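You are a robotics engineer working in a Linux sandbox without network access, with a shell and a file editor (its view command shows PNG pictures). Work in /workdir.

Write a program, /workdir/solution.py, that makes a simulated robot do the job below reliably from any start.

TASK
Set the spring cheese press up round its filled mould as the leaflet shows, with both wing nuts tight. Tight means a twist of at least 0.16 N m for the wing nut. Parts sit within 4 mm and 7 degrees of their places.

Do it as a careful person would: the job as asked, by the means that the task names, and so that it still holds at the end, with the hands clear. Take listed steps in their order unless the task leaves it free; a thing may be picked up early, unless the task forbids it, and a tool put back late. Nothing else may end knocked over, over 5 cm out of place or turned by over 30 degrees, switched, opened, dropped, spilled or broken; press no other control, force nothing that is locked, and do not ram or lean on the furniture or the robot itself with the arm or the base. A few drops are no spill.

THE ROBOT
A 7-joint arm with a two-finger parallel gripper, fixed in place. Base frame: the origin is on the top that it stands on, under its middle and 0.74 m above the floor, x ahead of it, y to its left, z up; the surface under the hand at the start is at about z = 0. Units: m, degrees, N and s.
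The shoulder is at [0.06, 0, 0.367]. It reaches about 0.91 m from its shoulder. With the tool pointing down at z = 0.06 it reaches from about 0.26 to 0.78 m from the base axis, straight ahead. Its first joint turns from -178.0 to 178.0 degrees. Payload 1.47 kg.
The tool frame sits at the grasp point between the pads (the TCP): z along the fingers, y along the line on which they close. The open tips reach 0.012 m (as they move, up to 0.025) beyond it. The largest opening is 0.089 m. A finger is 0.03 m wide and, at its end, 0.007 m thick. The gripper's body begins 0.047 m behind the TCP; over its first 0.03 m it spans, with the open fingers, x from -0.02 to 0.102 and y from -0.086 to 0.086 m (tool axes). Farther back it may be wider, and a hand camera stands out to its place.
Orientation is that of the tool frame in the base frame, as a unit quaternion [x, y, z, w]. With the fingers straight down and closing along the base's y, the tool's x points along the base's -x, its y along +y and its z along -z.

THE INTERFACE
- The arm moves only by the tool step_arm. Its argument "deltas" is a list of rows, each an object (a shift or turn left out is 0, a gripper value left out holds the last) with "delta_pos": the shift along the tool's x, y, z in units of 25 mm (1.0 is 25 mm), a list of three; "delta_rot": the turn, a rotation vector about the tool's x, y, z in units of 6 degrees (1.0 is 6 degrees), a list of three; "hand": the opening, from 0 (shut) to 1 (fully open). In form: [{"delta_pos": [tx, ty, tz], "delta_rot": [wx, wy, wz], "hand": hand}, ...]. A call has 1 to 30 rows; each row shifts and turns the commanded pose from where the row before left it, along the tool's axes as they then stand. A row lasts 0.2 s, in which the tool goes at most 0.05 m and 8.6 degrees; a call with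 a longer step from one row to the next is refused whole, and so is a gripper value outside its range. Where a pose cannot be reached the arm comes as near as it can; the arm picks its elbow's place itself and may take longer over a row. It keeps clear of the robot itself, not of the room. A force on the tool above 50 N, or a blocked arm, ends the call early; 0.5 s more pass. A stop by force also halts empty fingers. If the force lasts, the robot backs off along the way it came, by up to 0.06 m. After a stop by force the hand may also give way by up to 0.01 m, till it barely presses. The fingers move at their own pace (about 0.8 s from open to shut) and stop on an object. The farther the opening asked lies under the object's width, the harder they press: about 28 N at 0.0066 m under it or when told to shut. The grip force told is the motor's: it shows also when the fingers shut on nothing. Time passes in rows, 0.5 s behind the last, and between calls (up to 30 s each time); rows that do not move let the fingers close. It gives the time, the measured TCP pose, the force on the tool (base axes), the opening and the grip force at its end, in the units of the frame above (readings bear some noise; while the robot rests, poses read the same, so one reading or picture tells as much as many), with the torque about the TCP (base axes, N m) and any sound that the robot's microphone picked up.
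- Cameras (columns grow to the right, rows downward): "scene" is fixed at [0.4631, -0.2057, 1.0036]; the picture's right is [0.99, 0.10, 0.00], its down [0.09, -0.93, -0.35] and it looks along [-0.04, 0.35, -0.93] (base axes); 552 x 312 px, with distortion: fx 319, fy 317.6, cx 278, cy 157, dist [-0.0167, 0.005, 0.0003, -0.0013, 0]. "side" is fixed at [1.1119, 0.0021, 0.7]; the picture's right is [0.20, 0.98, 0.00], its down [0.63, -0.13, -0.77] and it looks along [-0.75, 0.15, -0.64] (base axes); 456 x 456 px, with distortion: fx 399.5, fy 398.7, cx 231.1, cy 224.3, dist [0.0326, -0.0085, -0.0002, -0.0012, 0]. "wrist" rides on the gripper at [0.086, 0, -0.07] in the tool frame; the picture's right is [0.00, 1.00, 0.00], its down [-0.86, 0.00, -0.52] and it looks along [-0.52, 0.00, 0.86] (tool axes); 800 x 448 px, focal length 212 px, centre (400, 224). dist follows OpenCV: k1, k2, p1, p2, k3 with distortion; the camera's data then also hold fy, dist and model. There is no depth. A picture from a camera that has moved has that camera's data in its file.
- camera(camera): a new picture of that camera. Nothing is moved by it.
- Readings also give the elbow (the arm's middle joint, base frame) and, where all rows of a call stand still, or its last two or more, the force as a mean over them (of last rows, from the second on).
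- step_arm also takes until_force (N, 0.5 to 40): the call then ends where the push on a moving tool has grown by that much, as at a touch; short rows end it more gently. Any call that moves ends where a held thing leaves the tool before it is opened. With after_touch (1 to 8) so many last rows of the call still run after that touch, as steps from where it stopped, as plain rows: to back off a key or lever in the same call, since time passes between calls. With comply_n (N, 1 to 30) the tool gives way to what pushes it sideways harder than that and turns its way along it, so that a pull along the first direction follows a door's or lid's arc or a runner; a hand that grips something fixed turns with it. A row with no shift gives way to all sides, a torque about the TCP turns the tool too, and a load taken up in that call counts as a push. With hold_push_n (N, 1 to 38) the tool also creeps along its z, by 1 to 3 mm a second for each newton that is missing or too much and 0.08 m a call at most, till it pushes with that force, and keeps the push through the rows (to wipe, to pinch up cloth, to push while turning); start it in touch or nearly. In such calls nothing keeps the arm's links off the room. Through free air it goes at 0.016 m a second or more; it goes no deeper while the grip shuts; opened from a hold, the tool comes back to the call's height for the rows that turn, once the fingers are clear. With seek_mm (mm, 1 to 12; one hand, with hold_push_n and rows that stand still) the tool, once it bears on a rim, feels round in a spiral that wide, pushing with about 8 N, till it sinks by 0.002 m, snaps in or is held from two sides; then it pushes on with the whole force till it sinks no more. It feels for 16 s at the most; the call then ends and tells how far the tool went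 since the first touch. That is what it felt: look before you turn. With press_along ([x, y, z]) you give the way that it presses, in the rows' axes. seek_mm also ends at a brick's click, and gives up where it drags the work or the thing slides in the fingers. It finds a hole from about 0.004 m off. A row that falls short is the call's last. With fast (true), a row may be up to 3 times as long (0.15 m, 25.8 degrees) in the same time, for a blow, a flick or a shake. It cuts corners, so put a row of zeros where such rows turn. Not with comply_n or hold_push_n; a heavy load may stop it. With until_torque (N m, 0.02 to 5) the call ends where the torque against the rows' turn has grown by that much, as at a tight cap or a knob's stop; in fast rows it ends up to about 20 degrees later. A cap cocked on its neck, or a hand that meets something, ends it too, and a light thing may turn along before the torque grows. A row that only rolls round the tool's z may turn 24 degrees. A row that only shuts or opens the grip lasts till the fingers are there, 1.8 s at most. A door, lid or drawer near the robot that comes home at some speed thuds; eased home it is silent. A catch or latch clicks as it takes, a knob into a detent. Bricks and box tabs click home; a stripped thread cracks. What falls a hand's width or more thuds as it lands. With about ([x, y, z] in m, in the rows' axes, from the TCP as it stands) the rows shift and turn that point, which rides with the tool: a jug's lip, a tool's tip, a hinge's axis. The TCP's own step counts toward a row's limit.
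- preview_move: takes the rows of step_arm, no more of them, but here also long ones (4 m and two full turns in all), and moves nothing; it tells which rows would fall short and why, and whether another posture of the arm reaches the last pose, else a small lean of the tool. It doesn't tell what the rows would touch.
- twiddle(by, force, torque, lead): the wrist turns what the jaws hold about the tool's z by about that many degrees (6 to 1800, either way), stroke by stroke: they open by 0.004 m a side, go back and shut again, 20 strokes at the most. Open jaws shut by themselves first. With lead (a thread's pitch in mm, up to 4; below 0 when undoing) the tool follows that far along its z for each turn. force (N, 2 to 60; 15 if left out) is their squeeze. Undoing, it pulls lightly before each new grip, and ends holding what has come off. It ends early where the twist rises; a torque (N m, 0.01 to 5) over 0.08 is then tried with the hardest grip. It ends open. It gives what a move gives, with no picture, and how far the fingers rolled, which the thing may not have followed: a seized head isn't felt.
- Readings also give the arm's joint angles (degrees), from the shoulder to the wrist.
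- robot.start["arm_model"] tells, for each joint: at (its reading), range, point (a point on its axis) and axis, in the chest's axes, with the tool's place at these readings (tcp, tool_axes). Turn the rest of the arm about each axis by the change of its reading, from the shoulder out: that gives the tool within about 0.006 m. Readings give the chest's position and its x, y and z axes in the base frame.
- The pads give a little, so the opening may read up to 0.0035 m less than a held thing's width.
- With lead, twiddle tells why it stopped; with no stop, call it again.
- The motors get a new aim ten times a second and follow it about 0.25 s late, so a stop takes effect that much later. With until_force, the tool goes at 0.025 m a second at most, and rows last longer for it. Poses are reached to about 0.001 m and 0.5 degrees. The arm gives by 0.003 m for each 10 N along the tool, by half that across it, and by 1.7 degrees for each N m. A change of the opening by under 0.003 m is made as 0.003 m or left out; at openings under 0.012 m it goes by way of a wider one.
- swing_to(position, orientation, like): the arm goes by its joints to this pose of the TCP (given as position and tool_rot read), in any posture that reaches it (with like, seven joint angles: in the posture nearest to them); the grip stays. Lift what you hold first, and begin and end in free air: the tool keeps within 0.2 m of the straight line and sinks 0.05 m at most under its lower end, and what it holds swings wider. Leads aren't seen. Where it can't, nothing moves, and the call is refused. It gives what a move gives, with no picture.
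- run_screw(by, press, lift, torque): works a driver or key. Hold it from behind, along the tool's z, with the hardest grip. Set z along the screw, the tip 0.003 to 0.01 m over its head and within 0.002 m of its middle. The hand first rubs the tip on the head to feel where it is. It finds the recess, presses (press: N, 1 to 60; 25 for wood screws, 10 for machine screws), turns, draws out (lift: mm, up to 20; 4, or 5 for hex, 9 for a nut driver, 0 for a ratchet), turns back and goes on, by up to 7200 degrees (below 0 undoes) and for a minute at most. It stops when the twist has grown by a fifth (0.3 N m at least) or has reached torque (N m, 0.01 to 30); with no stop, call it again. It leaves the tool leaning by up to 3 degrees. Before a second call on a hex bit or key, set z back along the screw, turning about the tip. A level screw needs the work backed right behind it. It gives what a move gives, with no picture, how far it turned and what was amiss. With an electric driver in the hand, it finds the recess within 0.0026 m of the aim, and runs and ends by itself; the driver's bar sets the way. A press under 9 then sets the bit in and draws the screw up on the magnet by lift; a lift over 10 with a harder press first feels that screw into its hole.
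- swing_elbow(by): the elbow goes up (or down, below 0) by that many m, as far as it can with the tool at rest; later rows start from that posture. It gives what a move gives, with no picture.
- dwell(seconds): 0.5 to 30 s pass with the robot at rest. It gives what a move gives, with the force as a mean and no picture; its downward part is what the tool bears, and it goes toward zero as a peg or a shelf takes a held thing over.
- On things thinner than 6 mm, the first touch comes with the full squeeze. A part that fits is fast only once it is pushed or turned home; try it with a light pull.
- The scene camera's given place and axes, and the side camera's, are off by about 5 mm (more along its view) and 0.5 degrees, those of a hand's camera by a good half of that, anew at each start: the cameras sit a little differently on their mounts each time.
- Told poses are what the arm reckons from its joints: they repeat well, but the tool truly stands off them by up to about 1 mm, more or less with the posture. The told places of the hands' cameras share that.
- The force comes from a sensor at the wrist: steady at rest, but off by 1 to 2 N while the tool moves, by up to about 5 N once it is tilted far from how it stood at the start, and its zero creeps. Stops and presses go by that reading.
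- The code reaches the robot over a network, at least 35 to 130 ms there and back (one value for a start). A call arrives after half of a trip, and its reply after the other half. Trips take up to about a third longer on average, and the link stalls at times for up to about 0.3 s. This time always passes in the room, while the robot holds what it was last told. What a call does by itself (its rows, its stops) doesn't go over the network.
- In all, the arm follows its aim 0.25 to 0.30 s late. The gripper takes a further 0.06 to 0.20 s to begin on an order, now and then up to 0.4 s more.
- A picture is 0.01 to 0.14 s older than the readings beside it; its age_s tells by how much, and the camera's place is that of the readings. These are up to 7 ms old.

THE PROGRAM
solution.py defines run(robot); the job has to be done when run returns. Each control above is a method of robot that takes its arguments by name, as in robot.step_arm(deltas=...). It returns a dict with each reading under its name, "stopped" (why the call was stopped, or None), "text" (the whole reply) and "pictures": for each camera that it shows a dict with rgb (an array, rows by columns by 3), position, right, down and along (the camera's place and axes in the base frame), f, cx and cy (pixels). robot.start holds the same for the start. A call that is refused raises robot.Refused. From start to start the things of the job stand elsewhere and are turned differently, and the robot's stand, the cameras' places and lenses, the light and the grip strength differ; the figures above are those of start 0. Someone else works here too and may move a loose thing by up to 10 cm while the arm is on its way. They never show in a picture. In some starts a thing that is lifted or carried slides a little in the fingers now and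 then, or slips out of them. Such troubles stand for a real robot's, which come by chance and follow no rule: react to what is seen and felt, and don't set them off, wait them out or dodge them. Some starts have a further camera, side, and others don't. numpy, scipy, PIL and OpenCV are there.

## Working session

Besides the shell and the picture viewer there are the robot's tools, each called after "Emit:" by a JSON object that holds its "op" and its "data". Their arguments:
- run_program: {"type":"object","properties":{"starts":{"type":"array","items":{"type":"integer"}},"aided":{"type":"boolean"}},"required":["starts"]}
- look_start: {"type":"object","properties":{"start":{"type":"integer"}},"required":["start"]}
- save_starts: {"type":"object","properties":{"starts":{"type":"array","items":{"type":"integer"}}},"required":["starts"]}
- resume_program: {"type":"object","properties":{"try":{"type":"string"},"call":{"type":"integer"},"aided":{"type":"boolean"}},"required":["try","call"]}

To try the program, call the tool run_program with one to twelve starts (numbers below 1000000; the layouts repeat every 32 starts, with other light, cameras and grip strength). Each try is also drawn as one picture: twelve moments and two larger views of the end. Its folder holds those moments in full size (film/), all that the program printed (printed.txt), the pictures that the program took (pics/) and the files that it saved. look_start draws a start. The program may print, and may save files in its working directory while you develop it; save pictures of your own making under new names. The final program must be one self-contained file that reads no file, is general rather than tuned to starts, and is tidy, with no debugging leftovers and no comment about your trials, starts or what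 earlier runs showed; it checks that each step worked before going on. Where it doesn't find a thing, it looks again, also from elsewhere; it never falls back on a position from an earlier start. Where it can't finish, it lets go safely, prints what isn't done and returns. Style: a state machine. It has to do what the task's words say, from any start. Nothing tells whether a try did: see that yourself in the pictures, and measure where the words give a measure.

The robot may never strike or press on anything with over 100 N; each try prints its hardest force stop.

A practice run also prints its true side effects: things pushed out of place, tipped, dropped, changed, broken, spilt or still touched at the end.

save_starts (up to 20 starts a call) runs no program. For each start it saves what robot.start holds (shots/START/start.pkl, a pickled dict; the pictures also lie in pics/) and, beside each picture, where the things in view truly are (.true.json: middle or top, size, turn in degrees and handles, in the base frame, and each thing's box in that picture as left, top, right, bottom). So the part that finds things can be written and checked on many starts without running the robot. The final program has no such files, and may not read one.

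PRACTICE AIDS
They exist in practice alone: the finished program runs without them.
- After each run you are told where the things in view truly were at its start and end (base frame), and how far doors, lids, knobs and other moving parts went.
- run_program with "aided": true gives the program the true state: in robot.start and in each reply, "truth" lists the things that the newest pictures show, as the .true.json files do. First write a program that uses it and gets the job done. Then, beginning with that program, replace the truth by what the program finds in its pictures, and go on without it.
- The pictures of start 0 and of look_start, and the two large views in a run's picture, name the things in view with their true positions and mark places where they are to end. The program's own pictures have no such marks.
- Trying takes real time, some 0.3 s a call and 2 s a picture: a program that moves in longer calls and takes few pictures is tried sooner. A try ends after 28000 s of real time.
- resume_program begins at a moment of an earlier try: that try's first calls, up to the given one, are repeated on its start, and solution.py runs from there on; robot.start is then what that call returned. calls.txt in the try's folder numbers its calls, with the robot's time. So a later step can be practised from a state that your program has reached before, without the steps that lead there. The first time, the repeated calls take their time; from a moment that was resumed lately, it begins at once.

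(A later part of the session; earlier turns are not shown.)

```bash
cd /workdir && cat build.sh && cat src/a_geo.py
```

```text
#!/bin/bash
cd /workdir
ALL="src/a_geo.py src/b_arm.py src/c1_shapes.py src/c2_view.py src/c3_eyes.py src/d_job.py"
case $1 in
 debug) cat $ALL src/x_debug.py > solution.py;;
 final) cat $ALL | grep -v '^ *trace(' > solution.py;;
esac
python3 -m py_compile solution.py
"""Sets a spring cheese press up round its mould and tightens both wing nuts.

Every part is found with the hand's camera, by fitting a model of its shape to the pictures. Grasps and arm
postures are chosen against a model of the obstacles. A state machine (Job) works through the leaflet's steps,
checks each one, and fetches a part again if it was moved or has slipped.
"""
import itertools
from dataclasses import dataclass, field

import cv2
import numpy as np
from scipy import ndimage, optimize, spatial
from scipy.spatial.transform import Rotation

MM = 1e-3
UP = np.array([0.0, 0.0, 1.0])
FLAT = np.array([1.0, 1.0, 0.0])


class Setback(Exception):
    """A step did not work; it may be tried again."""


# ---------------------------------------------------------------- geometry

def rot(vector):
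    return cv2.Rodrigues(np.asarray(vector, float))[0]


def rotvec(R):
    return Rotation.from_matrix(R).as_rotvec()


def spin(degrees):
    return rot(UP * np.radians(degrees))


def tipped(yaw, lean):
    """Axes whose x heads for yaw and whose z leans from the upright by lean."""
    return spin(yaw) @ rot([np.radians(lean), 0, 0])


def level(degrees):
    return spin(degrees)[:, 0]


def heading(vector):
    return np.degrees(np.arctan2(vector[1], vector[0]))


def wrap(degrees, period=360):
    return (degrees + period / 2) % period - period / 2


def apart(a, b):
    return float(np.hypot(a[0] - b[0], a[1] - b[1]))


def down(yaw, tilt=0):
    """Tool axes: x heads for yaw, and the fingers lean from straight down toward x by tilt."""
    return spin(yaw) @ np.diag([1.0, -1.0, -1.0]) @ rot([0, np.radians(tilt), 0])


@dataclass
class Pose:
    p: np.ndarray
    R: np.ndarray = field(default_factory=lambda: np.eye(3))

    def __matmul__(self, other):
        return Pose(self(other.p), self.R @ other.R)

    def __call__(self, points):
        return np.asarray(points) @ self.R.T + self.p

    def inverse(self):
        return Pose(-self.p @ self.R, self.R.T)

    def shifted(self, shift):
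        return Pose(self.p + shift, self.R)

    def turned(self, turn, about):
        return Pose(about + turn @ (self.p - about), turn @ self.R)

    @property
    def yaw(self):
        return heading(self.R[:, 0])

    @property
    def lean(self):
        return np.degrees(np.arccos(np.clip(self.R[2, 2], -1, 1)))


# ---------------------------------------------------------------- the press

@dataclass(frozen=True)
class Kind:
    """A part's size. Its frame lies in the middle of its underside, with z up and x along its length."""
    name: str
    length: float
    width: float
    height: float
    held_width: float = 0    # of the place where the jaws take it
    opening: float = 0       # of the jaws on their way to it
    tips_at: float = 0       # height of the finger tips on it
    mouth: float = 0         # height at which it meets what it is fitted to
    seat: float = 0          # height of its underside in the finished press
    leans: tuple = (0,)      # with which it can rest on the table

    @property
    def is_round(self):
        return self.length == self.width

    def hull(self):
        """Points round the part's bottom, its shoulder and its top."""
        if self.is_round:
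            angles = np.linspace(0, 2 * np.pi, 16, endpoint=False)
            outline = np.c_[np.cos(angles), np.sin(angles)] * self.width / 2
        else:
            outline = np.array([(x * self.length, y * self.width) for x in np.linspace(-0.5, 0.5, 11) for y in (-0.5, 0.5)])
        top = outline * {FOLLOWER: 2 * KNOB_RADIUS / self.width, NUT: (1, 0.25)}.get(self, 1)
        rings = ((outline, 0), (outline, min(SHOULDER, self.height)), (top, self.height))
        return np.vstack([np.insert(points, 2, height, axis=1) for points, height in rings])


BASE = Kind("base", 0.230, 0.144, 0.032)
DISH = Kind("drip dish", 0.108, 0.108, 0.020, 0.005, 0.024, 0.009, 0.042, 0.032)
MOULD = Kind("mould", 0.084, 0.084, 0.072, 0.084, 0.089, 0.040, 0.041, 0.035)
FOLLOWER = Kind("follower", 0.076, 0.076, 0.044, 0.034, 0.052, 0.024, 0.107, 0.081)
BAR = Kind("cross bar", 0.216, 0.030, 0.018, 0.030, 0.048, 0.005, 0.193, 0.125, (0, 90))
SPRING = Kind("spring", 0.015, 0.015, 0.028, 0.015, 0.032, 0.006, 0.193, 0.143, (0, 90))
COLLAR = Kind("collar", 0.024, 0.024, 0.009, 0.024, 0.040, 0.0015, 0.193, 0.171)
NUT = Kind("wing nut", 0.042, 0.016, 0.021, 0.016, 0.034, 0.003, 0.193, 0.188, (0, 90, 121))
LEAFLET = Kind("leaflet", 0.420, 0.193, 0.265)

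ROD_AT, ROD_RADIUS, ROD_TOP = 0.088, 0.004, 0.193
PEG_AT = 0.043
PITCH = 1.25 * MM
KNOB_RADIUS = 0.017
SHOULDER = 0.012          # height of the follower's disc, and of a nut's boss
LEAFLET_RUN = 0.165


def resting(kind, spot, R):
    """The pose, with the given axes, of a part that touches the table and has its middle over a spot."""
    return Pose((spot - R[:, 2] * kind.height / 2) * FLAT - UP * (kind.hull() @ R[2]).min(), R)


def ways_to_rest(kind, spot):
    """Poses that a small part may have at a spot, in steps of 45 degrees."""
    return [resting(kind, spot, tipped(yaw, lean)) for lean in kind.leans
            for yaw in range(0, (45 if kind.is_round else 180) if lean == 0 else (180 if kind.is_round else 360), 45)]


@dataclass(eq=False)
class Part:
    kind: Kind
    pose: Pose = None
    rod: int = 0             # -1 or 1 for a part that goes on one rod
    at_press: Pose = None    # where it last was, once it has been brought to the press
    fitted: bool = False
    tight: bool = False
    turned: float = 0        # degrees by which a nut has been run down

    @property
    def upright(self):
        return self.pose.lean < 20

    @property
    def middle(self):
        return self.pose(UP * self.kind.height / 2)

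    @property
    def on_table(self):
        return self.middle[2] < max(self.kind.height, 0.02)

    def at_rest(self):
        """The nearest pose in which the part rests on the table."""
        lean = min(self.kind.leans, key=lambda lean: abs(lean - self.pose.lean))
        return resting(self.kind, self.middle, tipped(heading(self.pose.R[:, 2]) + 90 if lean else self.pose.yaw, lean))

    def solids(self):
        kind, pose = self.kind, self.pose
        top = pose(kind.hull())[:, 2].max()
        if not self.upright:
            return [slab(Pose(self.middle, pose.R), kind.length + 4 * MM, kind.height + 4 * MM, top)]
        if kind is BASE:
            return [slab(pose, kind.length, kind.width, top)] + \
                [post(pose([side * ROD_AT, 0, 0]), ROD_RADIUS, ROD_TOP) for side in (-1, 1)] + \
                [post(pose([x * PEG_AT, y * PEG_AT, 0]), 0.003, 0.041) for x in (-1, 1) for y in (-1, 1)]
        if kind is FOLLOWER:
            return [post(pose.p, kind.width / 2, pose.p[2] + SHOULDER), post(pose.p, KNOB_RADIUS, top)]
        return [post(pose.p, kind.width / 2, top) if kind.is_round else slab(pose, kind.length, kind.width, top)]


# ---------------------------------------------------------------- obstacles

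def post(at, radius, top):
    return at[0], at[1], 0, 0, 0, radius, top


def slab(pose, length, width, top):
    return pose.p[0], pose.p[1], np.radians(pose.yaw), length / 2, width / 2, 0, top


STAND_PLATE = slab(Pose(np.array([0.003, 0.045, 0])), 0.266, 0.340, 0.100)
STAND_POST = post((-0.09, 0.17), 0.045, 1.0)
ARM_FOOT = post((0.06, 0), 0.065, 0.45)
LINK_OBSTACLES = (STAND_PLATE, post((-0.09, 0.17), 0.005, 1.0))    # the robot itself gives the post its berth
LAST_AZIMUTH = 85         # the forearm is clear of the post up to here


def gaps(solids, points):
    """Distance of each point from the nearest solid. A solid is a rounded box that rises from the table."""
    x, y, yaw, a, b, radius, top = np.array(solids).T
    dx, dy = points[..., :1] - x, points[..., 1:2] - y
    u = np.abs(dx * np.cos(yaw) + dy * np.sin(yaw)) - a
    v = np.abs(dy * np.cos(yaw) - dx * np.sin(yaw)) - b
    beside = np.hypot(np.maximum(u, 0), np.maximum(v, 0)) + np.minimum(np.maximum(u, v), 0) - radius
    above = points[..., 2:] - top
    outside = np.hypot(np.maximum(beside, 0), np.maximum(above, 0))
    return (outside + np.minimum(np.maximum(beside, above), 0)).min(-1)


class World:
    """Where things are believed to be."""

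    def __init__(self):
        self.base, self.leaflet = Part(BASE), Part(LEAFLET)
        self.steps = [Part(kind) for kind in (DISH, MOULD, FOLLOWER, BAR)] + \
            [Part(kind, rod=rod) for kind in (SPRING, COLLAR, NUT) for rod in (1, -1)]
        self.mould, self.nuts = self.steps[1], self.steps[-2:]
        self.bare_spots = np.zeros((0, 4))    # places on the table, each with the radius that is clear of unknown things

    def known(self, but=()):
        return [part for part in [self.base] + self.steps if part.pose is not None and part not in but]

    def seat(self, part):
        if part.kind is FOLLOWER and self.mould.fitted:
            return self.mould.pose @ Pose(UP * (FOLLOWER.seat - MOULD.seat))
        return self.base.pose @ Pose(np.array([part.rod * ROD_AT, 0, part.kind.seat]))

    def seated(self, part):
        """Whether a part is in its place; a nut may be anywhere on its way down the thread."""
        seat = self.seat(part)
        above = part.pose.p[2] - seat.p[2]
        return apart(part.pose.p, seat.p) < 3.3 * MM and part.pose.lean < 6 and (-13 if part.kind is NUT else -4) * MM < above < 4 * MM

    def place(self, part, pose):
        """Notes a part's pose; what is fitted to the base goes with it."""
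        if part is self.base and part.pose is not None:
            for other in self.steps:
                if other.fitted:
                    other.pose = pose @ part.pose.inverse() @ other.pose
        part.pose = pose

    def backdrop(self):
        """The wall behind the leaflet, and the back corners of the table with their crockery."""
        pose = self.leaflet.pose
        if pose is None:
            return []
        return [slab(pose @ Pose(np.array([0, 0.62, 0])), 3, 1, 2)] + \
            [slab(pose @ Pose(np.array([side * 0.7, 0, 0])), 0.4, 0.24, 0.2) for side in (-1, 1)]

    def room(self, balls, but=(), fixed=(STAND_PLATE, STAND_POST, ARM_FOOT)):
        """The least distance of balls (..., n, 4) from everything on the table."""
        points = balls[..., :3]
        gap = gaps([solid for part in self.known(but) for solid in part.solids()] + self.backdrop() + list(fixed), points)
        pose = self.leaflet.pose
        if pose is not None:
            slope = np.array([0, -LEAFLET.height, LEAFLET_RUN]) / np.hypot(LEAFLET.height, LEAFLET_RUN)
            face = (pose.inverse()(points) + [0, LEAFLET.width / 2, 0]) @ slope
            card = gaps([slab(pose, LEAFLET.length, LEAFLET.width, LEAFLET.height)], points)
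            gap = np.minimum(gap, np.maximum(card, face))
        return (gap - balls[..., 3]).min(-1)


# ---------------------------------------------------------------- the robot's shape

FULL_OPENING = 0.089
PAD_HALF = 0.015


def tip_reach(opening):
    return np.interp(opening, [0, 0.022, 0.045, 0.067, 0.089], [0.0242, 0.025, 0.0233, 0.019, 0.012])


def finger_balls(opening):
    tip, pad = tip_reach(opening), opening / 2
    rows = [(0.0115, pad + 0.0035, tip - 0.0035, 0.0035), (0.010, pad + 0.005, tip - 0.015, 0.005),
            (0.009, pad + 0.007, tip - 0.030, 0.007), (0.007, pad + 0.011, tip - 0.046, 0.011),
            (0.006, pad + 0.026, tip - 0.061, 0.013), (0.006, 0.046 + 0.31 * opening, -0.068, 0.014)]
    return np.array([(i * x, side * y, z, r) for x, y, z, r in rows for i in (-1, 0, 1) for side in (-1, 1)])


PALM_BALLS = np.array(
    [(x, y, -0.055, 0.008) for x in (-0.013, 0, 0.013) for y in np.linspace(-0.042, 0.042, 7)] +
    [(0, y, z, r) for y in (-0.026, 0, 0.026) for z, r in ((-0.078, 0.028), (-0.100, 0.031))] +
    [(0, y, -0.128, 0.039) for y in (-0.015, 0.015)] +
    [(0, 0, z, 0.046) for z in np.linspace(-0.16, -0.26, 5)] +
    [(-0.040, y, z, 0.018) for y in (-0.010, 0.010) for z in (-0.098, -0.122)] +
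    [(0.086, 0, -0.072, 0.021), (0.066, 0, -0.092, 0.011), (0.048, 0, -0.108, 0.011),
     (0, 0.048, -0.162, 0.014)])


def carried(balls, pose):
    return np.c_[pose(balls[:, :3]), balls[:, 3]]


class Kinematics:
    """The arm's chain of joints; angles are in radians."""
    TURN_SCALE = 0.3

    def __init__(self, start):
        model, chest = start["arm_model"], np.array(start["chest position"])
        self.at, self.limits = np.radians(model["at"]), np.radians(model["range"])
        self.points = np.array(model["point"]) + chest
        self.axes = np.array(model["axis"]) / np.linalg.norm(model["axis"], axis=1)[:, None]
        self.tool = Pose(np.array(model["tcp"]) + chest, Rotation.from_matrix(np.transpose(model["tool_axes"])).as_matrix())
        self.shoulder = self.points[1]

    def azimuth(self, point):
        return heading(point - self.shoulder)

    def around(self, azimuth, radius, height):
        return self.shoulder * FLAT + radius * level(azimuth) + UP * height

    def chain(self, q):
        link, points, axes = Pose(np.zeros(3)), [], []
        for point, axis, change in zip(self.points, self.axes, q - self.at):
            points.append(link(point))
            axes.append(link.R @ axis)
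            turn = rot(axis * change)
            link = link @ Pose(point - turn @ point, turn)
        return link @ self.tool, np.array(points), np.array(axes)

    def forward(self, q):
        return self.chain(q)[0]

    def link_balls(self, q):
        _, points, axes = self.chain(q)
        elbow, wrist = points[3], points[5]
        balls = [(*(wrist - axes[4] * back), 0.055) for back in (0.06, 0.12, 0.18, 0.24, 0.30)]
        balls += [(*(wrist + axes[5] * side - axes[4] * back), 0.05) for side in (-0.05, 0, 0.05) for back in (0, 0.06)]
        return np.array(balls + [(*elbow, 0.085)])

    def toward(self, q, pose, weights=1.0):
        """One least-motion step toward a pose: new joints, the error before it, and the Jacobian."""
        now, points, axes = self.chain(q)
        error = np.r_[pose.p - now.p, self.TURN_SCALE * rotvec(pose.R @ now.R.T)]
        J = np.vstack([np.cross(axes, now.p - points).T, self.TURN_SCALE * axes.T]) * weights
        step = weights * (J.T @ np.linalg.solve(J @ J.T + 2e-5 * np.eye(6), error))
        step *= min(1, 0.4 / (np.abs(step).max() + 1e-9))
        low, high = np.minimum(self.limits[:, 0] + 0.06, q), np.maximum(self.limits[:, 1] - 0.06, q)
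        return np.clip(q + step, low, high), np.linalg.norm(error), J

    def solve(self, pose, elbow=0):
        """Joints that reach the pose with the third joint at elbow degrees, or None."""
        azimuth = self.azimuth(pose.p)
        roll = wrap(azimuth - heading(np.cross(UP, pose.R[:, 1])))
        q = np.radians(np.clip([azimuth - 0.8 * elbow, 25, elbow, 115, 0, 40, roll], -170, 170))
        for _ in range(40):
            q, error, _ = self.toward(q, pose, np.array([1, 1, 0, 1, 0.5, 1, 1]))
            if error < 0.3 * MM:
                return q
        return None

    def glide(self, q, shift):
        """Joints after a straight shift as the robot makes it (None if out of reach), and how freely it goes."""
        start, freedom = self.forward(q), 1.0
        for part in np.linspace(0, 1, 2 + int(np.linalg.norm(shift) / 0.02)):
            for _ in range(3):
                q, error, J = self.toward(q, start.shifted(shift * part))
            if error > MM:
                return None, 0
            freedom = min(freedom, np.linalg.svd(J, compute_uv=False)[-1])
        return q, freedom
```

```bash
cd /workdir && cat src/b_arm.py src/c1_shapes.py
```

```text
# ---------------------------------------------------------------- moving

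class Arm:
    """The robot's controls, in terms of poses in the base frame."""

    def __init__(self, robot):
        self.robot, self.kin = robot, Kinematics(robot.start)
        self.read(robot.start)
        self.aim = self.pose

    def read(self, reply):
        self.pose = Pose(np.array(reply["position"], float), Rotation.from_quat(reply["tool_rot"]).as_matrix())
        self.q = np.radians(reply["joint angles"])
        self.force, self.torque = np.array(reply["wrist_force"]), np.array(reply["torque"])
        self.width, self.stopped = reply["width"], reply["stopped"]

    def follow(self, poses, **options):
        """Goes through the poses, one a row. Returns whether it got to the last one."""
        for first in range(0, len(poses), 30):
            rows = []
            for pose in poses[first:first + 30]:
                step, self.aim = self.aim.inverse() @ pose, pose
                rows.append({"delta_pos": (step.p / 0.025).tolist(), "delta_rot": (np.degrees(rotvec(step.R)) / 6).tolist()})
            self.read(self.robot.step_arm(deltas=rows, **options))
            if self.stopped or "hold_push_n" in options or "comply_n" in options:
                self.aim = self.pose
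            if self.stopped:
                return False
        return np.linalg.norm(self.pose.p - self.aim.p) < 4 * MM

    def move(self, goal, pace=0.03, **options):
        """Goes straight to a pose, by pace metres a row at the most."""
        start, turn = self.aim, rotvec(goal.R @ self.aim.R.T)
        count = int(max(np.linalg.norm(goal.p - start.p) / pace, np.degrees(np.linalg.norm(turn)) / 6)) + 1
        parts = np.arange(1, count + 1) / count
        return self.follow([Pose(start.p + (goal.p - start.p) * t, rot(turn * t) @ start.R) for t in parts], **options)

    def shift(self, shift, pace=0.03, **options):
        return self.move(self.aim.shifted(shift), pace, **options)

    def twist(self, degrees, about, pace=22, **options):
        """Turns clockwise round the upright line through a point."""
        count = int(abs(degrees) / pace) + 1
        parts = np.arange(1, count + 1) / count
        return self.follow([self.aim.turned(spin(-degrees * t), about) for t in parts], **options)

    def swing(self, q, goal=None):
        """Goes by the joints to a posture, in legs short enough to stay on the direct way."""
        start = self.q
        legs = int(np.abs(q - start)[:6].max() / np.radians(45)) + 1
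        for leg in range(1, legs + 1):
            posture = start + (q - start) * leg / legs
            pose = goal if goal is not None and leg == legs else self.kin.forward(posture)
            self.read(self.robot.swing_to(position=pose.p.tolist(), like=np.degrees(posture).tolist(),
                                          orientation=Rotation.from_matrix(pose.R).as_quat().tolist()))
            self.aim = self.pose if self.stopped else pose
            if self.stopped:
                raise Setback(self.stopped)

    def set_jaws(self, opening):
        self.read(self.robot.step_arm(deltas=[{"hand": float(np.clip(opening / FULL_OPENING, 0, 1))}]))

    def rest(self):
        self.read(self.robot.dwell(seconds=0.5))

    def picture(self):
        return self.robot.camera(camera="wrist")["pictures"]["wrist"]


# ---------------------------------------------------------------- planning

@dataclass
class Option:
    """A pose that the hand might take, and the way to it."""
    pose: Pose
    opening: float
    cost: float = 0.0
    width: float = 0.0       # of the part between the jaws
    rise: float = 0.10       # the hand comes down to the pose from this far above it
    above: np.ndarray = None  # the joints up there


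def pinch(yaw, tilt, point, width, most_rise):
    """The tool pose for a grip over a point, with the lowest corner of the finger tips at the point's height.

    Tilted tips slope up from that corner; over the point they are no more than most_rise higher."""
    slope = np.sin(np.radians(abs(tilt)))
    inset = min(PAD_HALF, most_rise / max(slope, 1e-6))
    R = down(yaw, tilt)
    return Pose(point + UP * inset * slope + R[:, 0] * np.sign(tilt) * (PAD_HALF - inset) - R[:, 2] * tip_reach(width), R)


class Planner:
    TILTS = (0, -10, 10, -20, 20, -30, 30, 38, -40, 46, -50, 55)
    LEAST_ROOM, GOOD_ROOM = 3 * MM, 20 * MM

    def __init__(self, kin, world):
        self.kin, self.world = kin, world
        self.random = np.random.default_rng(0)
        self.variety = 0         # by which costs are blurred, and narrower ways allowed

    def grasps(self, part):
        """Ways to take a part from the table."""
        kind, pose, options = part.kind, part.pose, []

        def add(yaw, tilt, point, width, opening, most_rise, cost=0.0):
            options.append(Option(pinch(yaw, tilt, point, width, most_rise), opening, cost + abs(tilt) / 10, width))
            if opening > width + 0.012:
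                options.append(Option(options[-1].pose, width + 0.009, options[-1].cost + 2, width))

        for tilt in self.TILTS:
            if not part.upright:
                axis = heading(pose.R[:, 2])
                for yaw in (axis, axis + 180):
                    if kind is not BAR:
                        add(yaw, tilt, pose(UP * 0.016) * FLAT, kind.length, kind.length + 0.016, 2 * MM)
                    add(yaw + 90, tilt, part.middle * FLAT, kind.height, kind.height + 0.018, 6 * MM, 1 + abs(tilt) / 10)
                continue
            for yaw in range(0, 360, 15) if kind.is_round else (pose.yaw, pose.yaw + 180):
                places = [(0, 0)]
                if kind is DISH:
                    places = [(side * (DISH.width / 2 - 1.5 * MM) * level(yaw + 90), 0) for side in (-1, 1)]
                if kind is BAR:
                    places = [(along * pose.R[:, 0], abs(along) / 0.015) for along in (0, -0.03, 0.03, -0.055, 0.055)]
                for aside, cost in places:
                    add(yaw, tilt, pose.p + UP * kind.tips_at + aside, kind.held_width, kind.opening, min(5 * MM, kind.height / 4), cost)
        return options

    def righting_grasps(self, part):
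        """Ways to take a lying part so that a tilt of the hand stands it up, with the fingers clear of its underside."""
        kind, axis = part.kind, part.pose.R[:, 2]
        if kind is BAR:
            edge = part.middle + UP * 5 * MM
            return [Option(pinch(part.pose.yaw + turn, 0, edge, kind.height, 0), kind.height + 0.018, width=kind.height) for turn in (0, 180)]
        options = []
        for tilt in (0,) if kind is NUT else (-20, -25):
            R = down(heading(axis), tilt)
            tips = part.pose(UP * 0.022) * FLAT + UP * PAD_HALF * np.sin(np.radians(-tilt))
            options.append(Option(Pose(tips - R[:, 2] * tip_reach(kind.length), R), kind.length + 0.012, width=kind.length))
        return options

    def placings(self, part, hold, seat, yaws):
        """Ways to bring a held part to a seat; hold is its pose in the tool frame."""
        kind = part.kind
        rise = max(kind.mouth, ROD_TOP if kind in (DISH, MOULD) else 0) + 0.03 - kind.seat
        opening = min(kind.held_width + 0.012, FULL_OPENING)
        return [Option((seat @ hold.inverse()).turned(spin(yaw), seat.p), opening, rise=rise) for yaw in yaws]

    def rank(self, options, part=None, but=()):
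        """Drops options that bring the hand too near to something, and sorts the rest by cost."""
        fingers = np.array([carried(finger_balls(option.opening), option.pose) for option in options])
        palms = np.array([carried(PALM_BALLS, option.pose) for option in options])
        over_table = (palms[..., 2] - palms[..., 3]).min(-1)
        room = np.minimum(self.world.room(fingers, [part, *but]), np.minimum(self.world.room(palms, but) - 3 * MM, over_table))
        for option, gap in zip(options, room):
            option.cost += max(0, self.GOOD_ROOM - gap) / (4 * MM) + self.variety * self.random.random()
        return sorted((option for option, gap in zip(options, room) if gap > self.LEAST_ROOM), key=lambda option: option.cost)

    def posture(self, option):
        """Finds the arm's posture for an option. Returns its added cost, which is infinite if there is none."""
        least = np.inf
        for elbow in (0, 60, -60) if np.linalg.norm(option.pose(-0.247 * UP) - self.kin.shoulder) < 0.725 else ():
            q = self.kin.solve(option.pose, elbow) if least > 2.5 else None
            if q is None:
                continue
            above, freedom = self.kin.glide(q, UP * option.rise)
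            if freedom < (0.06 if q[3] > np.pi / 2 else 0.025):
                continue
            links = np.array([self.kin.link_balls(q), self.kin.link_balls(above)])
            room = min(self.world.room(links, fixed=LINK_OBSTACLES).min(), (links[..., 2] - links[..., 3]).min())
            berth = (gaps([STAND_POST], links[:, -1, :3]) - links[:, -1, 3]).min()
            cost = abs(elbow) / 40 + 0.1 / freedom + 2 * (max(abs(q[6]), abs(above[6])) / np.radians(160)) ** 4 + max(0, 4 - berth / 0.01)
            if room > 0.012 and berth > 0 and cost < least:
                option.above, least = above, cost
        return least

    def best(self, options, part=None, but=(), suits=lambda option: True):
        chosen, least = None, np.inf
        for option in self.rank(options, part, but) if options else ():
            if option.cost + 1 > least:
                break
            extra = self.posture(option)
            if option.cost + extra < least and suits(option):
                chosen, least = option, option.cost + extra
        return chosen

    def room_along(self, postures, balls, but):
        """The least room that the hand (balls, in the tool frame) and the arm have on a way through joint space."""
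        hands, links = [], []
        for a, b in zip(postures, postures[1:]):
            for t in np.linspace(0, 1, 2 + int(np.abs(b - a).max() / np.radians(2))):
                hands.append(carried(balls, self.kin.forward(a + (b - a) * t)))
                links.append(self.kin.link_balls(a + (b - a) * t))
        hands, links = np.array(hands), np.array(links)
        over_table = min((group[..., 2] - group[..., 3]).min() for group in (hands, links))
        return min(self.world.room(hands, but).min(), self.world.room(links, but, LINK_OBSTACLES).min(), over_table)

    def route(self, q, goal, balls, but):
        """The lowest clear way from one posture to another: the rise at its start and end, and the postures between."""
        kin = self.kin
        ends = [kin.forward(q), kin.forward(goal)]
        routes = []
        for height in (0, 0.14, 0.20, 0.26, 0.30, 0.34):
            rises = [max(0, height - end.p[2]) for end in ends]
            (first, _), (last, _) = kin.glide(q, UP * rises[0]), kin.glide(goal, UP * rises[1])
            if first is None or last is None:
                continue
            lofts, outward = [], []
            for end, posture in zip(ends, (first, last)):
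                azimuth = min(kin.azimuth(end.p), LAST_AZIMUTH)
                yaw = heading(np.cross(UP, end.R[:, 1]))
                lofts.append(kin.solve(Pose(kin.around(azimuth, 0.42, 0.36), down(yaw))))
                if apart(end.p, kin.shoulder) < 0.28:
                    outward.append(kin.glide(posture, level(azimuth) * 0.14)[0])
            for middle in ([], lofts, outward):
                if all(posture is not None for posture in middle):
                    room = self.room_along([first, *middle, last], balls, but)
                    routes.append((room, rises, middle + [last]))
                    if room > 0.025:
                        return routes[-1][1:]
        if routes and max(route[0] for route in routes) > max(1, 8 - 3 * self.variety) * MM:
            return max(routes, key=lambda route: route[0])[1:]
        raise Setback("there is no clear way for the arm")


# ---------------------------------------------------------------- shapes, as the camera sees them

ROUNDING = 0.2 * MM       # what a rounded corner takes off an outline


def line(a, b):
    """Points of an edge, each with the edge's direction: (n, 2, 3)."""
    a, b = np.array(a, float), np.array(b, float)
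    length = np.linalg.norm(b - a)
    count = int(np.clip(length / (2.5 * MM), 2, 40))
    points = a + (b - a) * ((np.arange(count) + 0.5) / count)[:, None]
    return np.stack([points, np.tile((b - a) / length, (count, 1))], 1)


def ring(radius, middle):
    angles = np.linspace(0, 2 * np.pi, int(np.clip(radius / (0.35 * MM), 14, 64)), endpoint=False)
    out = np.c_[np.cos(angles), np.sin(angles), 0 * angles]
    return np.stack([middle + radius * out, np.cross(UP, out)], 1)


class Body:
    """A convex piece of something; it hides what lies behind it."""

    def __init__(self, corners, edges=()):
        self.faces = np.unique(spatial.ConvexHull(corners).equations.round(6), axis=0)
        self.fixed_edges = list(edges)
        self.core = np.vstack([share * corners + (1 - share) * corners.mean(0) for share in (0.4, 0.7)])

    def edges(self, eye):
        return self.fixed_edges

    def hides(self, points, eye):
        height = points @ self.faces[:, :3].T + self.faces[:, 3] + 0.15 * MM
        climb = (eye - points) @ self.faces[:, :3].T
        crossing = -height / np.where(climb == 0, 1e-12, climb)
        return np.where(climb < 0, crossing, 0).max(1, initial=0) < np.where(climb >= 0, crossing, 1).min(1, initial=1)


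class Drum(Body):
    """An upright cylinder with slightly rounded rims; marks are the radii of further circles on its top."""

    def __init__(self, radius, bottom, top, at=(0, 0), marks=()):
        self.radius, self.ends = radius, np.array([(*at, bottom + ROUNDING), (*at, top - ROUNDING)], float)
        rings = [ring(radius - ROUNDING, end) for end in self.ends]
        super().__init__(np.vstack(rings)[::2, 0], rings + [ring(mark, self.ends[1]) for mark in marks])

    def edges(self, eye):
        toward = (eye - self.ends[0]) * FLAT
        turn = np.degrees(np.arccos(min(1, self.radius / np.linalg.norm(toward))))
        return self.fixed_edges + [line(*(self.ends + self.radius * level(heading(toward) + side * turn))) for side in (-1, 1)]


class Cup(Drum):
    """A drum with a wall 3 mm thick and an open top."""

    def __init__(self, kind):
        self.inner = kind.width / 2 - 3 * MM
        super().__init__(kind.width / 2, 0, kind.height, marks=[self.inner])

    def hides(self, points, eye):
        at_rim = points + (eye - points) * (self.ends[1, 2] - points[:, 2:]) / (eye[2] - points[:, 2:])
        in_sight = np.maximum(np.hypot(*points.T[:2]), np.hypot(*at_rim.T[:2])) < self.inner
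        return super().hides(points, eye) & ~in_sight


class Coil(Drum):
    """The spring: a drum from afar; from near by, the sides of that drum and the wire of its two end turns."""
    WIRE = 0.8 * MM

    def __init__(self):
        super().__init__(SPRING.width / 2 - 0.3 * MM, 0.3 * MM, SPRING.height - 0.3 * MM)
        turns = np.linspace(0, 7, 141)
        heights = np.interp(turns, [0, 1, 6, 7], [self.WIRE, 3 * MM, SPRING.height - 3 * MM, SPRING.height - self.WIRE])
        wire = np.array([(SPRING.width / 2 - self.WIRE) * level(360 * turn) + UP * z for turn, z in zip(turns, heights)])
        along = np.gradient(wire, axis=0)
        self.wire = np.stack([wire, along / np.linalg.norm(along, axis=1, keepdims=True)], 1)[np.abs(turns - 3.5) > 2.5]
        self.faces[:, 3] += 2 * MM    # one sees into the coil

    def edges(self, eye):
        if np.linalg.norm(eye) > 0.22:
            return super().edges(eye)
        points, along = self.wire.transpose(1, 0, 2)
        across = np.cross(along, eye - points)
        across *= self.WIRE / np.linalg.norm(across, axis=1, keepdims=True)
        return super().edges(eye)[-2:] + [np.stack([points + side * across, along], 1) for side in (-1, 1)]


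def prism(outline, thickness, marks=()):
    """An outline in x and z, drawn out along y."""
    sides = [np.insert(np.array(outline, float), 1, side * thickness / 2, axis=1) for side in (-1, 1)]
    edges = [line(a, b) for side in sides for a, b in zip(side, np.roll(side, 1, 0))] + [line(a, b) for a, b in zip(*sides)]
    return Body(np.vstack(sides), edges + list(marks))


def block(kind, rounding, marks=()):
    corners = [(x * (kind.length / 2 - rounding), z * (kind.height - rounding)) for x, z in ((-1, 0), (1, 0), (1, 1), (-1, 1))]
    return prism(corners, kind.width - 2 * rounding, marks)


def leaflet_face():
    corners = np.array([(x * LEAFLET.length / 2, up * LEAFLET_RUN - LEAFLET.width / 2, up * LEAFLET.height)
                        for x, up in ((-1, 0), (1, 0), (1, 1), (-1, 1))])
    face = Body(np.vstack([corners, corners + [0, 2 * MM, 0]]), [line(a, b) for a, b in zip(corners, np.roll(corners, 1, 0))])
    face.core = np.vstack([line(*(corners[:2] + (corners[3] - corners[0]) * up))[2:-2:4, 0] for up in np.arange(0.1, 1, 0.2)])
    return face


WING = np.array([(8, 2), (14, 4.5), (21, 16), (19, 21), (12, 20), (7, 12)]) * MM
SHAPES = {
    BASE: [block(BASE, 2 * ROUNDING)] + [Drum(ROD_RADIUS, 0.042, ROD_TOP - 0.5 * MM, (side * ROD_AT, 0)) for side in (-1, 1)],
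    LEAFLET: [leaflet_face()],
    DISH: [Cup(DISH)],
    MOULD: [Cup(MOULD)],
    FOLLOWER: [Drum(FOLLOWER.width / 2, 0, SHOULDER), Drum(KNOB_RADIUS, SHOULDER, FOLLOWER.height)],
    BAR: [block(BAR, ROUNDING / 2, [ring(4.6 * MM, [side * ROD_AT, 0, BAR.height]) for side in (-1, 1)])],
    SPRING: [Coil()],
    COLLAR: [Drum(COLLAR.width / 2, 0, COLLAR.height, marks=[4.6 * MM])],
    NUT: [Drum(NUT.width / 2, 0, SHOULDER, marks=[4.3 * MM])] + [prism(WING * [side, 1], 4 * MM) for side in (-1, 1)],
}


def box(x, y, z):
    return Body(np.array([(a, b, c) for a in x for b in y for c in z]))


STAND_BODIES = [box((-0.135, 0.140), (-0.130, 0.220), (0.065, 0.105)), Drum(0.11, 0, 0.07), Drum(0.07, 0.1, 0.4, (0.06, 0)),
                Drum(0.035, 0.1, 1, (-0.09, 0.17))]


def finger_outline():
    """The outline of the fully open fingers, in the tool frame."""
    edges = (((15, 48, 11.2), (15, 51, 11.2)), ((15, 52.15, 10), (15, 52.15, -4)),
             ((11, 45.26, 12.5), (-11, 45.26, 12.5)), ((-16, 45.26, 10), (-16, 45.26, -16)))
    return np.vstack([line(*(np.array(edge) * [MM, side * MM, MM])) for edge in edges for side in (-1, 1)])


def hand_bodies(opening):
    """The gripper, in the tool frame."""
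    tip, pad, bodies = tip_reach(opening), opening / 2, [box((-0.025, 0.022), (-0.05, 0.05), (-0.13, -0.044))]
    for side in (-1, 1):
        bodies.append(box((-0.0155, 0.0155), (side * pad, side * (pad + 0.008)), (tip - 0.06, tip + 0.5 * MM)))
        linkage = ((pad, tip - 0.016), (pad + 0.012, tip - 0.016), (pad + 0.024, tip - 0.044), (pad, tip - 0.06))
        knuckle = ((pad, tip - 0.042), (pad + 0.024, tip - 0.040), (0.063 + 0.31 * opening, -0.064), (0.02, -0.064))
        bodies += [Body(np.array([(x, side * y, z) for x in (-0.016, 0.016) for y, z in part])) for part in (linkage, knuckle)]
    return bodies


def hidden(points, eye, things):
    """Which points lie behind one of the things, given as (pose, bodies)."""
    behind = np.zeros(len(points), bool)
    for pose, bodies in things:
        inward = pose.inverse()
        for body in bodies:
            behind |= body.hides(inward(points), inward(eye))
    return behind
```

```bash
cd /workdir && cat src/c2_view.py; cat src/x_debug.py
```

```text
# ---------------------------------------------------------------- pictures

def sample(image, pixels):
    pixels = np.asarray(pixels, np.float32)
    return cv2.remap(image, pixels.reshape(len(pixels), -1, 2), None, cv2.INTER_LINEAR).reshape(pixels.shape[:-1] + image.shape[2:])


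def blur(image, sigma):
    return cv2.GaussianBlur(image, (0, 0), sigma)


def ramp(values, zero, one):
    return np.clip((values - zero) / (one - zero), 0, 1).astype(np.float32)


def surroundings(image):
    """The image without its small things."""
    coarse = ndimage.median_filter(cv2.resize(image, None, fx=0.25, fy=0.25, interpolation=cv2.INTER_AREA), 11)
    return cv2.resize(coarse, image.shape[::-1])


@dataclass
class Calibration:
    mount: Pose = field(default_factory=lambda: Pose(np.zeros(3)))    # the camera's true pose in its told frame
    warmth: float = 0.0      # of the table's colour
    light: float = 0.0


class View:
    """A picture of the hand's camera."""

    def __init__(self, picture, tool, opening, calibration):
        axes = Rotation.from_matrix(np.transpose([picture["right"], picture["down"], picture["along"]])).as_matrix()
        self.told, self.calibration = Pose(np.array(picture["position"], float), axes), calibration
        self.focal, self.centre = picture["f"], np.array([picture["cx"], picture["cy"]]) - 0.5
        self.tool, self.in_the_way = tool, [(tool, hand_bodies(opening)), (Pose(np.zeros(3)), STAND_BODIES)]
        rgb = blur(picture["rgb"].astype(np.float32), 0.6)
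        self.size = np.array(rgb.shape[1::-1])
        red, green, blue = np.log(rgb + 4).transpose(2, 0, 1)
        self.light, self.warmth = (red + green + blue) / 3, blur(red - (green + blue) / 2, 0.7)
        scale = 8 * (blur(rgb.mean(2), 6)[..., None] + 25)
        self.slopes = [cv2.Sobel(rgb, cv2.CV_32F, dx, 1 - dx) / scale for dx in (1, 0)]
        self.likenesses = {}

    @property
    def camera(self):
        return self.told @ self.calibration.mount

    def project(self, points):
        local = self.camera.inverse()(points)
        return local[..., :2] / np.maximum(local[..., 2:], MM) * self.focal + self.centre

    def on_table(self, pixels):
        camera = self.camera
        rays = np.c_[(pixels - self.centre) / self.focal, np.ones(len(pixels))] @ camera.R.T
        return camera.p - rays * camera.p[2] / np.minimum(rays[:, 2:], -1e-3)

    def shows(self, points, things):
        framed = (np.abs(self.project(points) - self.size / 2) < self.size / 2 - 4).all(1)
        return framed & ~hidden(points, self.camera.p, self.in_the_way + things)

    def open_table(self, things):
        """An image that is 1 where nothing stands between the camera and the table."""
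        pixels = np.dstack(np.meshgrid(*(np.arange(1.5, size, 4) for size in self.size)))
        covered = hidden(self.on_table(pixels.reshape(-1, 2)), self.camera.p, self.in_the_way + things)
        clear = cv2.erode(1 - covered.reshape(pixels.shape[:2]).astype(np.float32), np.ones((2, 2)))
        return cv2.resize(clear, self.light.shape[::-1])

    def bare(self):
        """An image that is 1 where the colour is the table's, in light or shade."""
        too_light = min(self.calibration.light + 0.7, np.log(240))
        glare = ramp(cv2.dilate(self.light, np.ones((5, 5))), too_light - 0.15, too_light)
        return ramp(self.warmth - self.calibration.warmth, 0.19, 0.11) * (1 - glare)

    def colour_match(self, kind):
        """An image that is 1 where the colour suits a kind of part."""
        warmer = self.warmth - self.calibration.warmth
        if kind in (BASE, FOLLOWER, BAR, NUT):
            return ramp(warmer, 0.25, 0.42)
        neutral = ramp(warmer, 0.52, 0.36)
        if kind is COLLAR:
            return neutral * ramp(warmer, 0.04, 0.12) * ramp(self.light - self.calibration.light, 0, -0.4)
        if kind is SPRING:
            sparkle = np.sqrt(blur((self.light - blur(self.light, 2)) ** 2, 2))
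            return neutral * ramp(warmer, 0.04, 0.14) * ramp(sparkle, 0.03, 0.08)
        if kind is LEAFLET:
            printed = np.sqrt(blur((self.light - blur(self.light, 3)) ** 2, 8))
            return ramp(printed, 0.04, 0.12) * (1 - self.bare())
        return neutral * (1 - self.bare())

    def likeness(self, kind):
        if kind not in self.likenesses:
            self.likenesses[kind] = self.colour_match(kind)
        return self.likenesses[kind]

    def edges(self, kind, pose, things):
        """The edge points of a part that show in this picture, in the part's frame."""
        edges = np.vstack([edge for body in SHAPES[kind] for edge in body.edges(pose.inverse()(self.camera.p))])
        return edges[self.shows(pose(edges[:, 0]), [(pose, SHAPES[kind]), *things])]

    def normals(self, points, directions):
        """Where edge points lie in the picture, and the way across the edge there."""
        pixels = self.project(points)
        along = self.project(points + directions * 0.1 * MM) - pixels
        return pixels, along[..., ::-1] * [1, -1] / (np.linalg.norm(along, axis=-1, keepdims=True) + 1e-9)

    def contrast(self, pixels, normals):
        """How sharply the colour changes across an edge, and not along it."""
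        dx, dy = (sample(slope, pixels) for slope in self.slopes)
        nx, ny = normals[..., :1].astype(np.float32), normals[..., 1:].astype(np.float32)
        across, along = np.linalg.norm(dx * nx + dy * ny, axis=-1), np.linalg.norm(dx * ny - dy * nx, axis=-1)
        return np.maximum(across - 0.5 * along, 0)


def belief(contrast):
    return contrast ** 2 / (contrast ** 2 + 0.04 ** 2)


class Fit:
    """Fits a part's edges to pictures.

    The part may shift along and turn about the axes of a frame, by about spread (three lengths, three angles)."""
    STEPS = np.arange(-4, 4.1, 0.5)

    def __init__(self, kind, prior, frame, spread, views, things):
        self.kind, self.prior, self.frame, self.views, self.things = kind, prior, frame, views, things
        self.spread = np.r_[spread[:3], np.radians(spread[3:])]
        self.pose, self.quality = prior, 0.0

    def moved(self, changes):
        """Places and axes of the part after changes (m, 6), which are in units of the spread."""
        changes = changes * self.spread
        turns = Rotation.from_rotvec(changes[:, 3:] @ self.frame.R.T).as_matrix()
        return self.frame(changes[:, :3]) + turns @ (self.prior.p - self.frame.p), turns @ self.prior.R

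    def posed(self, change):
        places, axes = self.moved(change[None])
        return Pose(places[0], axes[0])

    def seen(self, change):
        sights = [(view, view.edges(self.kind, self.posed(change), self.things)) for view in self.views]
        return [(view, edges) for view, edges in sights if len(edges) > 8]

    def drawn(self, view, edges, changes):
        places, axes = self.moved(changes)
        return view.normals(edges[:, 0] @ axes.transpose(0, 2, 1) + places[:, None], edges[:, 1] @ axes.transpose(0, 2, 1))

    def refine(self, change, sights):
        """Pulls the edge points to the nearest edges in the pictures. Returns the change and the share that met one."""
        for reach in (2.5, 2, 1.5, 1.2, 1, 1):
            rows, misses, weights = [], [], []
            for view, edges in sights:
                pixels, normals = self.drawn(view, edges, change + np.vstack([np.zeros(6), 1e-3 * np.eye(6)]))
                rows.append(((pixels[1:] - pixels[0]) * normals[0]).sum(-1).T / 1e-3)
                across = normals[0][:, None]
                profile = view.contrast(pixels[0][:, None] + across * self.STEPS[:, None], across)
                left, here, right = profile[:, :-2], profile[:, 1:-1], profile[:, 2:]
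                peaks = self.STEPS[1:-1] + 0.25 * (right - left) / np.maximum(2 * here - left - right, 1e-6)
                worth = ((here >= left) & (here > right)) * belief(here) / (1 + (peaks / reach) ** 2) ** 2
                best = np.arange(len(edges)), worth.argmax(1)
                misses.append(peaks[best] * (worth[best] > 0))
                weights.append(worth[best])
            J, miss, weight = np.vstack(rows), np.concatenate(misses), np.concatenate(weights)
            trust = weight * 150 / len(weight)
            change = change + np.linalg.solve(J.T * trust @ J + np.eye(6), J.T * trust @ miss - change)
        return change, weight.sum() / (len(weight) + 10)

    def filled(self):
        """The share of the part's outline that is filled with its colour."""
        points = self.pose(np.vstack([body.core for body in SHAPES[self.kind][:1 if self.kind is BASE else None]]))
        shares = [sample(view.likeness(self.kind), view.project(points))[view.shows(points, self.things)] for view in self.views]
        return np.concatenate(shares + [[1]]).mean()

    def solve(self, tries):
        """Tries poses at random within the spread, and refines the best of them."""
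        sights = self.seen(np.zeros(6))
        if not sights:
            return self
        changes = np.random.default_rng(0).normal(size=(tries, 6)) * np.linspace(0, 1.3, tries)[:, None] ** 0.5
        stride = 1 + sum(len(edges) for _, edges in sights) // 150
        scores = np.hstack([belief(view.contrast(*self.drawn(view, edges[::stride], changes))) for view, edges in sights]).mean(1)
        found = [self.refine(change, sights) for change in changes[[0, *np.argsort(-scores)[:1 + tries // 400]]]]
        change = max(found, key=lambda result: result[1] - 0.004 * result[0] @ result[0])[0]
        sights = self.seen(change)
        if sights:
            change, met = self.refine(change, sights)
            self.pose = self.posed(change)
            self.quality = met * self.filled()
        return self


def best_fit(kind, prior, frame, spread, views, things, tries):
    """A fit that, in a single view of a spring, also tries where its wire ends."""
    fits = []
    for phase in range(0, 360, 45 if kind is SPRING and len(views) == 1 else 360):
        turn = Pose(np.zeros(3), spin(phase))
        fits.append(Fit(kind, prior @ turn, frame, spread, views, things).solve(tries))
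        fits[-1].pose = fits[-1].pose @ turn.inverse()
    return max(fits, key=lambda fit: fit.quality)


class FingerFit(Fit):
    """Fits the open fingers, which tells how the camera is shifted on its mount."""

    def __init__(self, view):
        super().__init__(None, view.tool, view.tool, (3 * MM, 3 * MM, 3 * MM, 0.3, 0.3, 0.3), [view], [])

    def seen(self, change):
        return [(self.views[0], finger_outline())]

    def filled(self):
        return 1


import pickle as _pickle
np.set_printoptions(precision=4, suppress=True, linewidth=250)
_state = {"n": 0, "truth": [], "old": []}
def _err(kind, pose):
    t = true_near(kind, pose(UP * kind.height / 2), _state["truth"] + _state["old"] * (not any(t["name"] == _NAMES[kind.name] for t in _state["truth"]))) if _state["truth"] else None
    if not t: return f"at {np.round(pose(UP * kind.height / 2), 4)} yaw {pose.yaw:.0f} lean {pose.lean:.0f}"
    b = true_pose(kind, t); mid = UP * kind.height / 2
    return f"err {np.round((pose(mid) - b(mid)) * 1e3, 1)} yaw {0 if kind.is_round and pose.lean < 45 else wrap(pose.yaw - b.yaw, 180):.1f} lean {pose.lean:.0f}/{t['tilt']}"
def _text(x):
    if isinstance(x, Fit): return f"q {x.quality:.2f} " + _err(x.kind, x.pose)
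    if isinstance(x, World):
        keep = _state["truth"]; _state["truth"] = _state["old"]
        out = "".join(f"\n    {p.kind.name} " + (_err(p.kind, p.pose) if p.pose else "NONE") for p in [x.base, x.leaflet] + x.steps if not p.fitted)
        _state["truth"] = keep; return out
    return str(x)
def trace(*a):
    if a[0] == "STATE": _state["tag"] = f"{a[1]} {a[2]}"
    with open("log.txt", "a") as f: f.write(" ".join(map(_text, a)) + "\n")
def _logged(name):
    inner = getattr(Arm, name)
    def outer(self, *a, **k):
        try: return inner(self, *a, **k)
        finally:
            r = self.reply
            trace(f"  {r['time_s']:.1f} {name} p", self.pose.p, "e", np.round((self.pose.p - self.aim.p) * 1e3, 1), np.round(np.degrees(rotvec(self.pose.R @ self.aim.R.T)), 1), "F", self.force, "T", self.torque, "w", self.width, np.round(np.degrees(self.q)).astype(int), (self.stopped or "")[:70], r.get("sound", ""), list(k.items()) or "")
    setattr(Arm, name, outer)
_read = Arm.read
def _read2(self, reply): self.reply = reply; _read(self, reply)
Arm.read = _read2
for _n in ("follow", "swing", "set_jaws", "rest"): _logged(_n)
def _picture(self, tag=""):
    r = self.robot.camera(camera="wrist"); _state["n"] += 1; _state["truth"] = r.get("truth", [])
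    if _state["n"] == 1: trace("KEYS", list(r), list(r["pictures"]["wrist"]))
    if _state.get("tag", "").split()[0] not in ("survey", "look_round") or _state.get("prev", "") != _state.get("tag"): _state["old"] = []
    _state["prev"] = _state.get("tag")
    for t in _state["truth"]: _state["old"] = [o for o in _state["old"] if not (o["name"] == t["name"] and apart(o["centre"], t["centre"]) < 0.01)] + [t]
    pic = dict(r["pictures"]["wrist"]); pic["png"] = cv2.imencode(".png", pic.pop("rgb")[:, :, ::-1])[1]
    _pickle.dump(dict(pic=pic, truth=_state["truth"], width=self.width, tag=tag or _state.get("tag", ""), q=self.q, belief=_belief()), open(f"p{_state['n']:03d}.pkl", "wb"))
    trace("  PIC", _state["n"], tag)
    return r["pictures"]["wrist"]
Arm.picture = _picture
_NAMES = {"base": "press base", "drip dish": "drip dish", "mould": "filled cheese mould", "follower": "cheese follower", "cross bar": "cross bar", "spring": "press spring", "collar": "thrust collar", "wing nut": "wing nut", "leaflet": "cheese press leaflet"}
def true_pose(kind, t):
    c = np.array(t["centre"])
    if kind is BASE or kind is LEAFLET: return Pose(c * FLAT, spin(t["yaw"]))
    R = spin(t["yaw"]) @ rot([np.radians(t["tilt"] if t["tilt"] > 45 else 0), 0, 0])
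    return Pose(c - R[:, 2] * kind.height / 2, R)
def true_near(kind, p, truth=None):
    T = [t for t in (truth or _state["truth"]) if t["name"] == _NAMES[kind.name]]
    return min(T, key=lambda t: np.linalg.norm(np.array(t["centre"]) - p)) if T else None
_job_init = Job.__init__
def _job_init2(self, robot): _job_init(self, robot); _state["job"] = self
Job.__init__ = _job_init2
def _belief():
    j = _state["job"]; w = j.world; P = [w.base, w.leaflet] + w.steps
    return dict(parts=[(p.pose and (p.pose.p, p.pose.R), p.fitted) for p in P], part=P.index(j.part) if j.part else None, hold=j.hold and (j.hold.p, j.hold.R), tool=(j.arm.pose.p, j.arm.pose.R))
```

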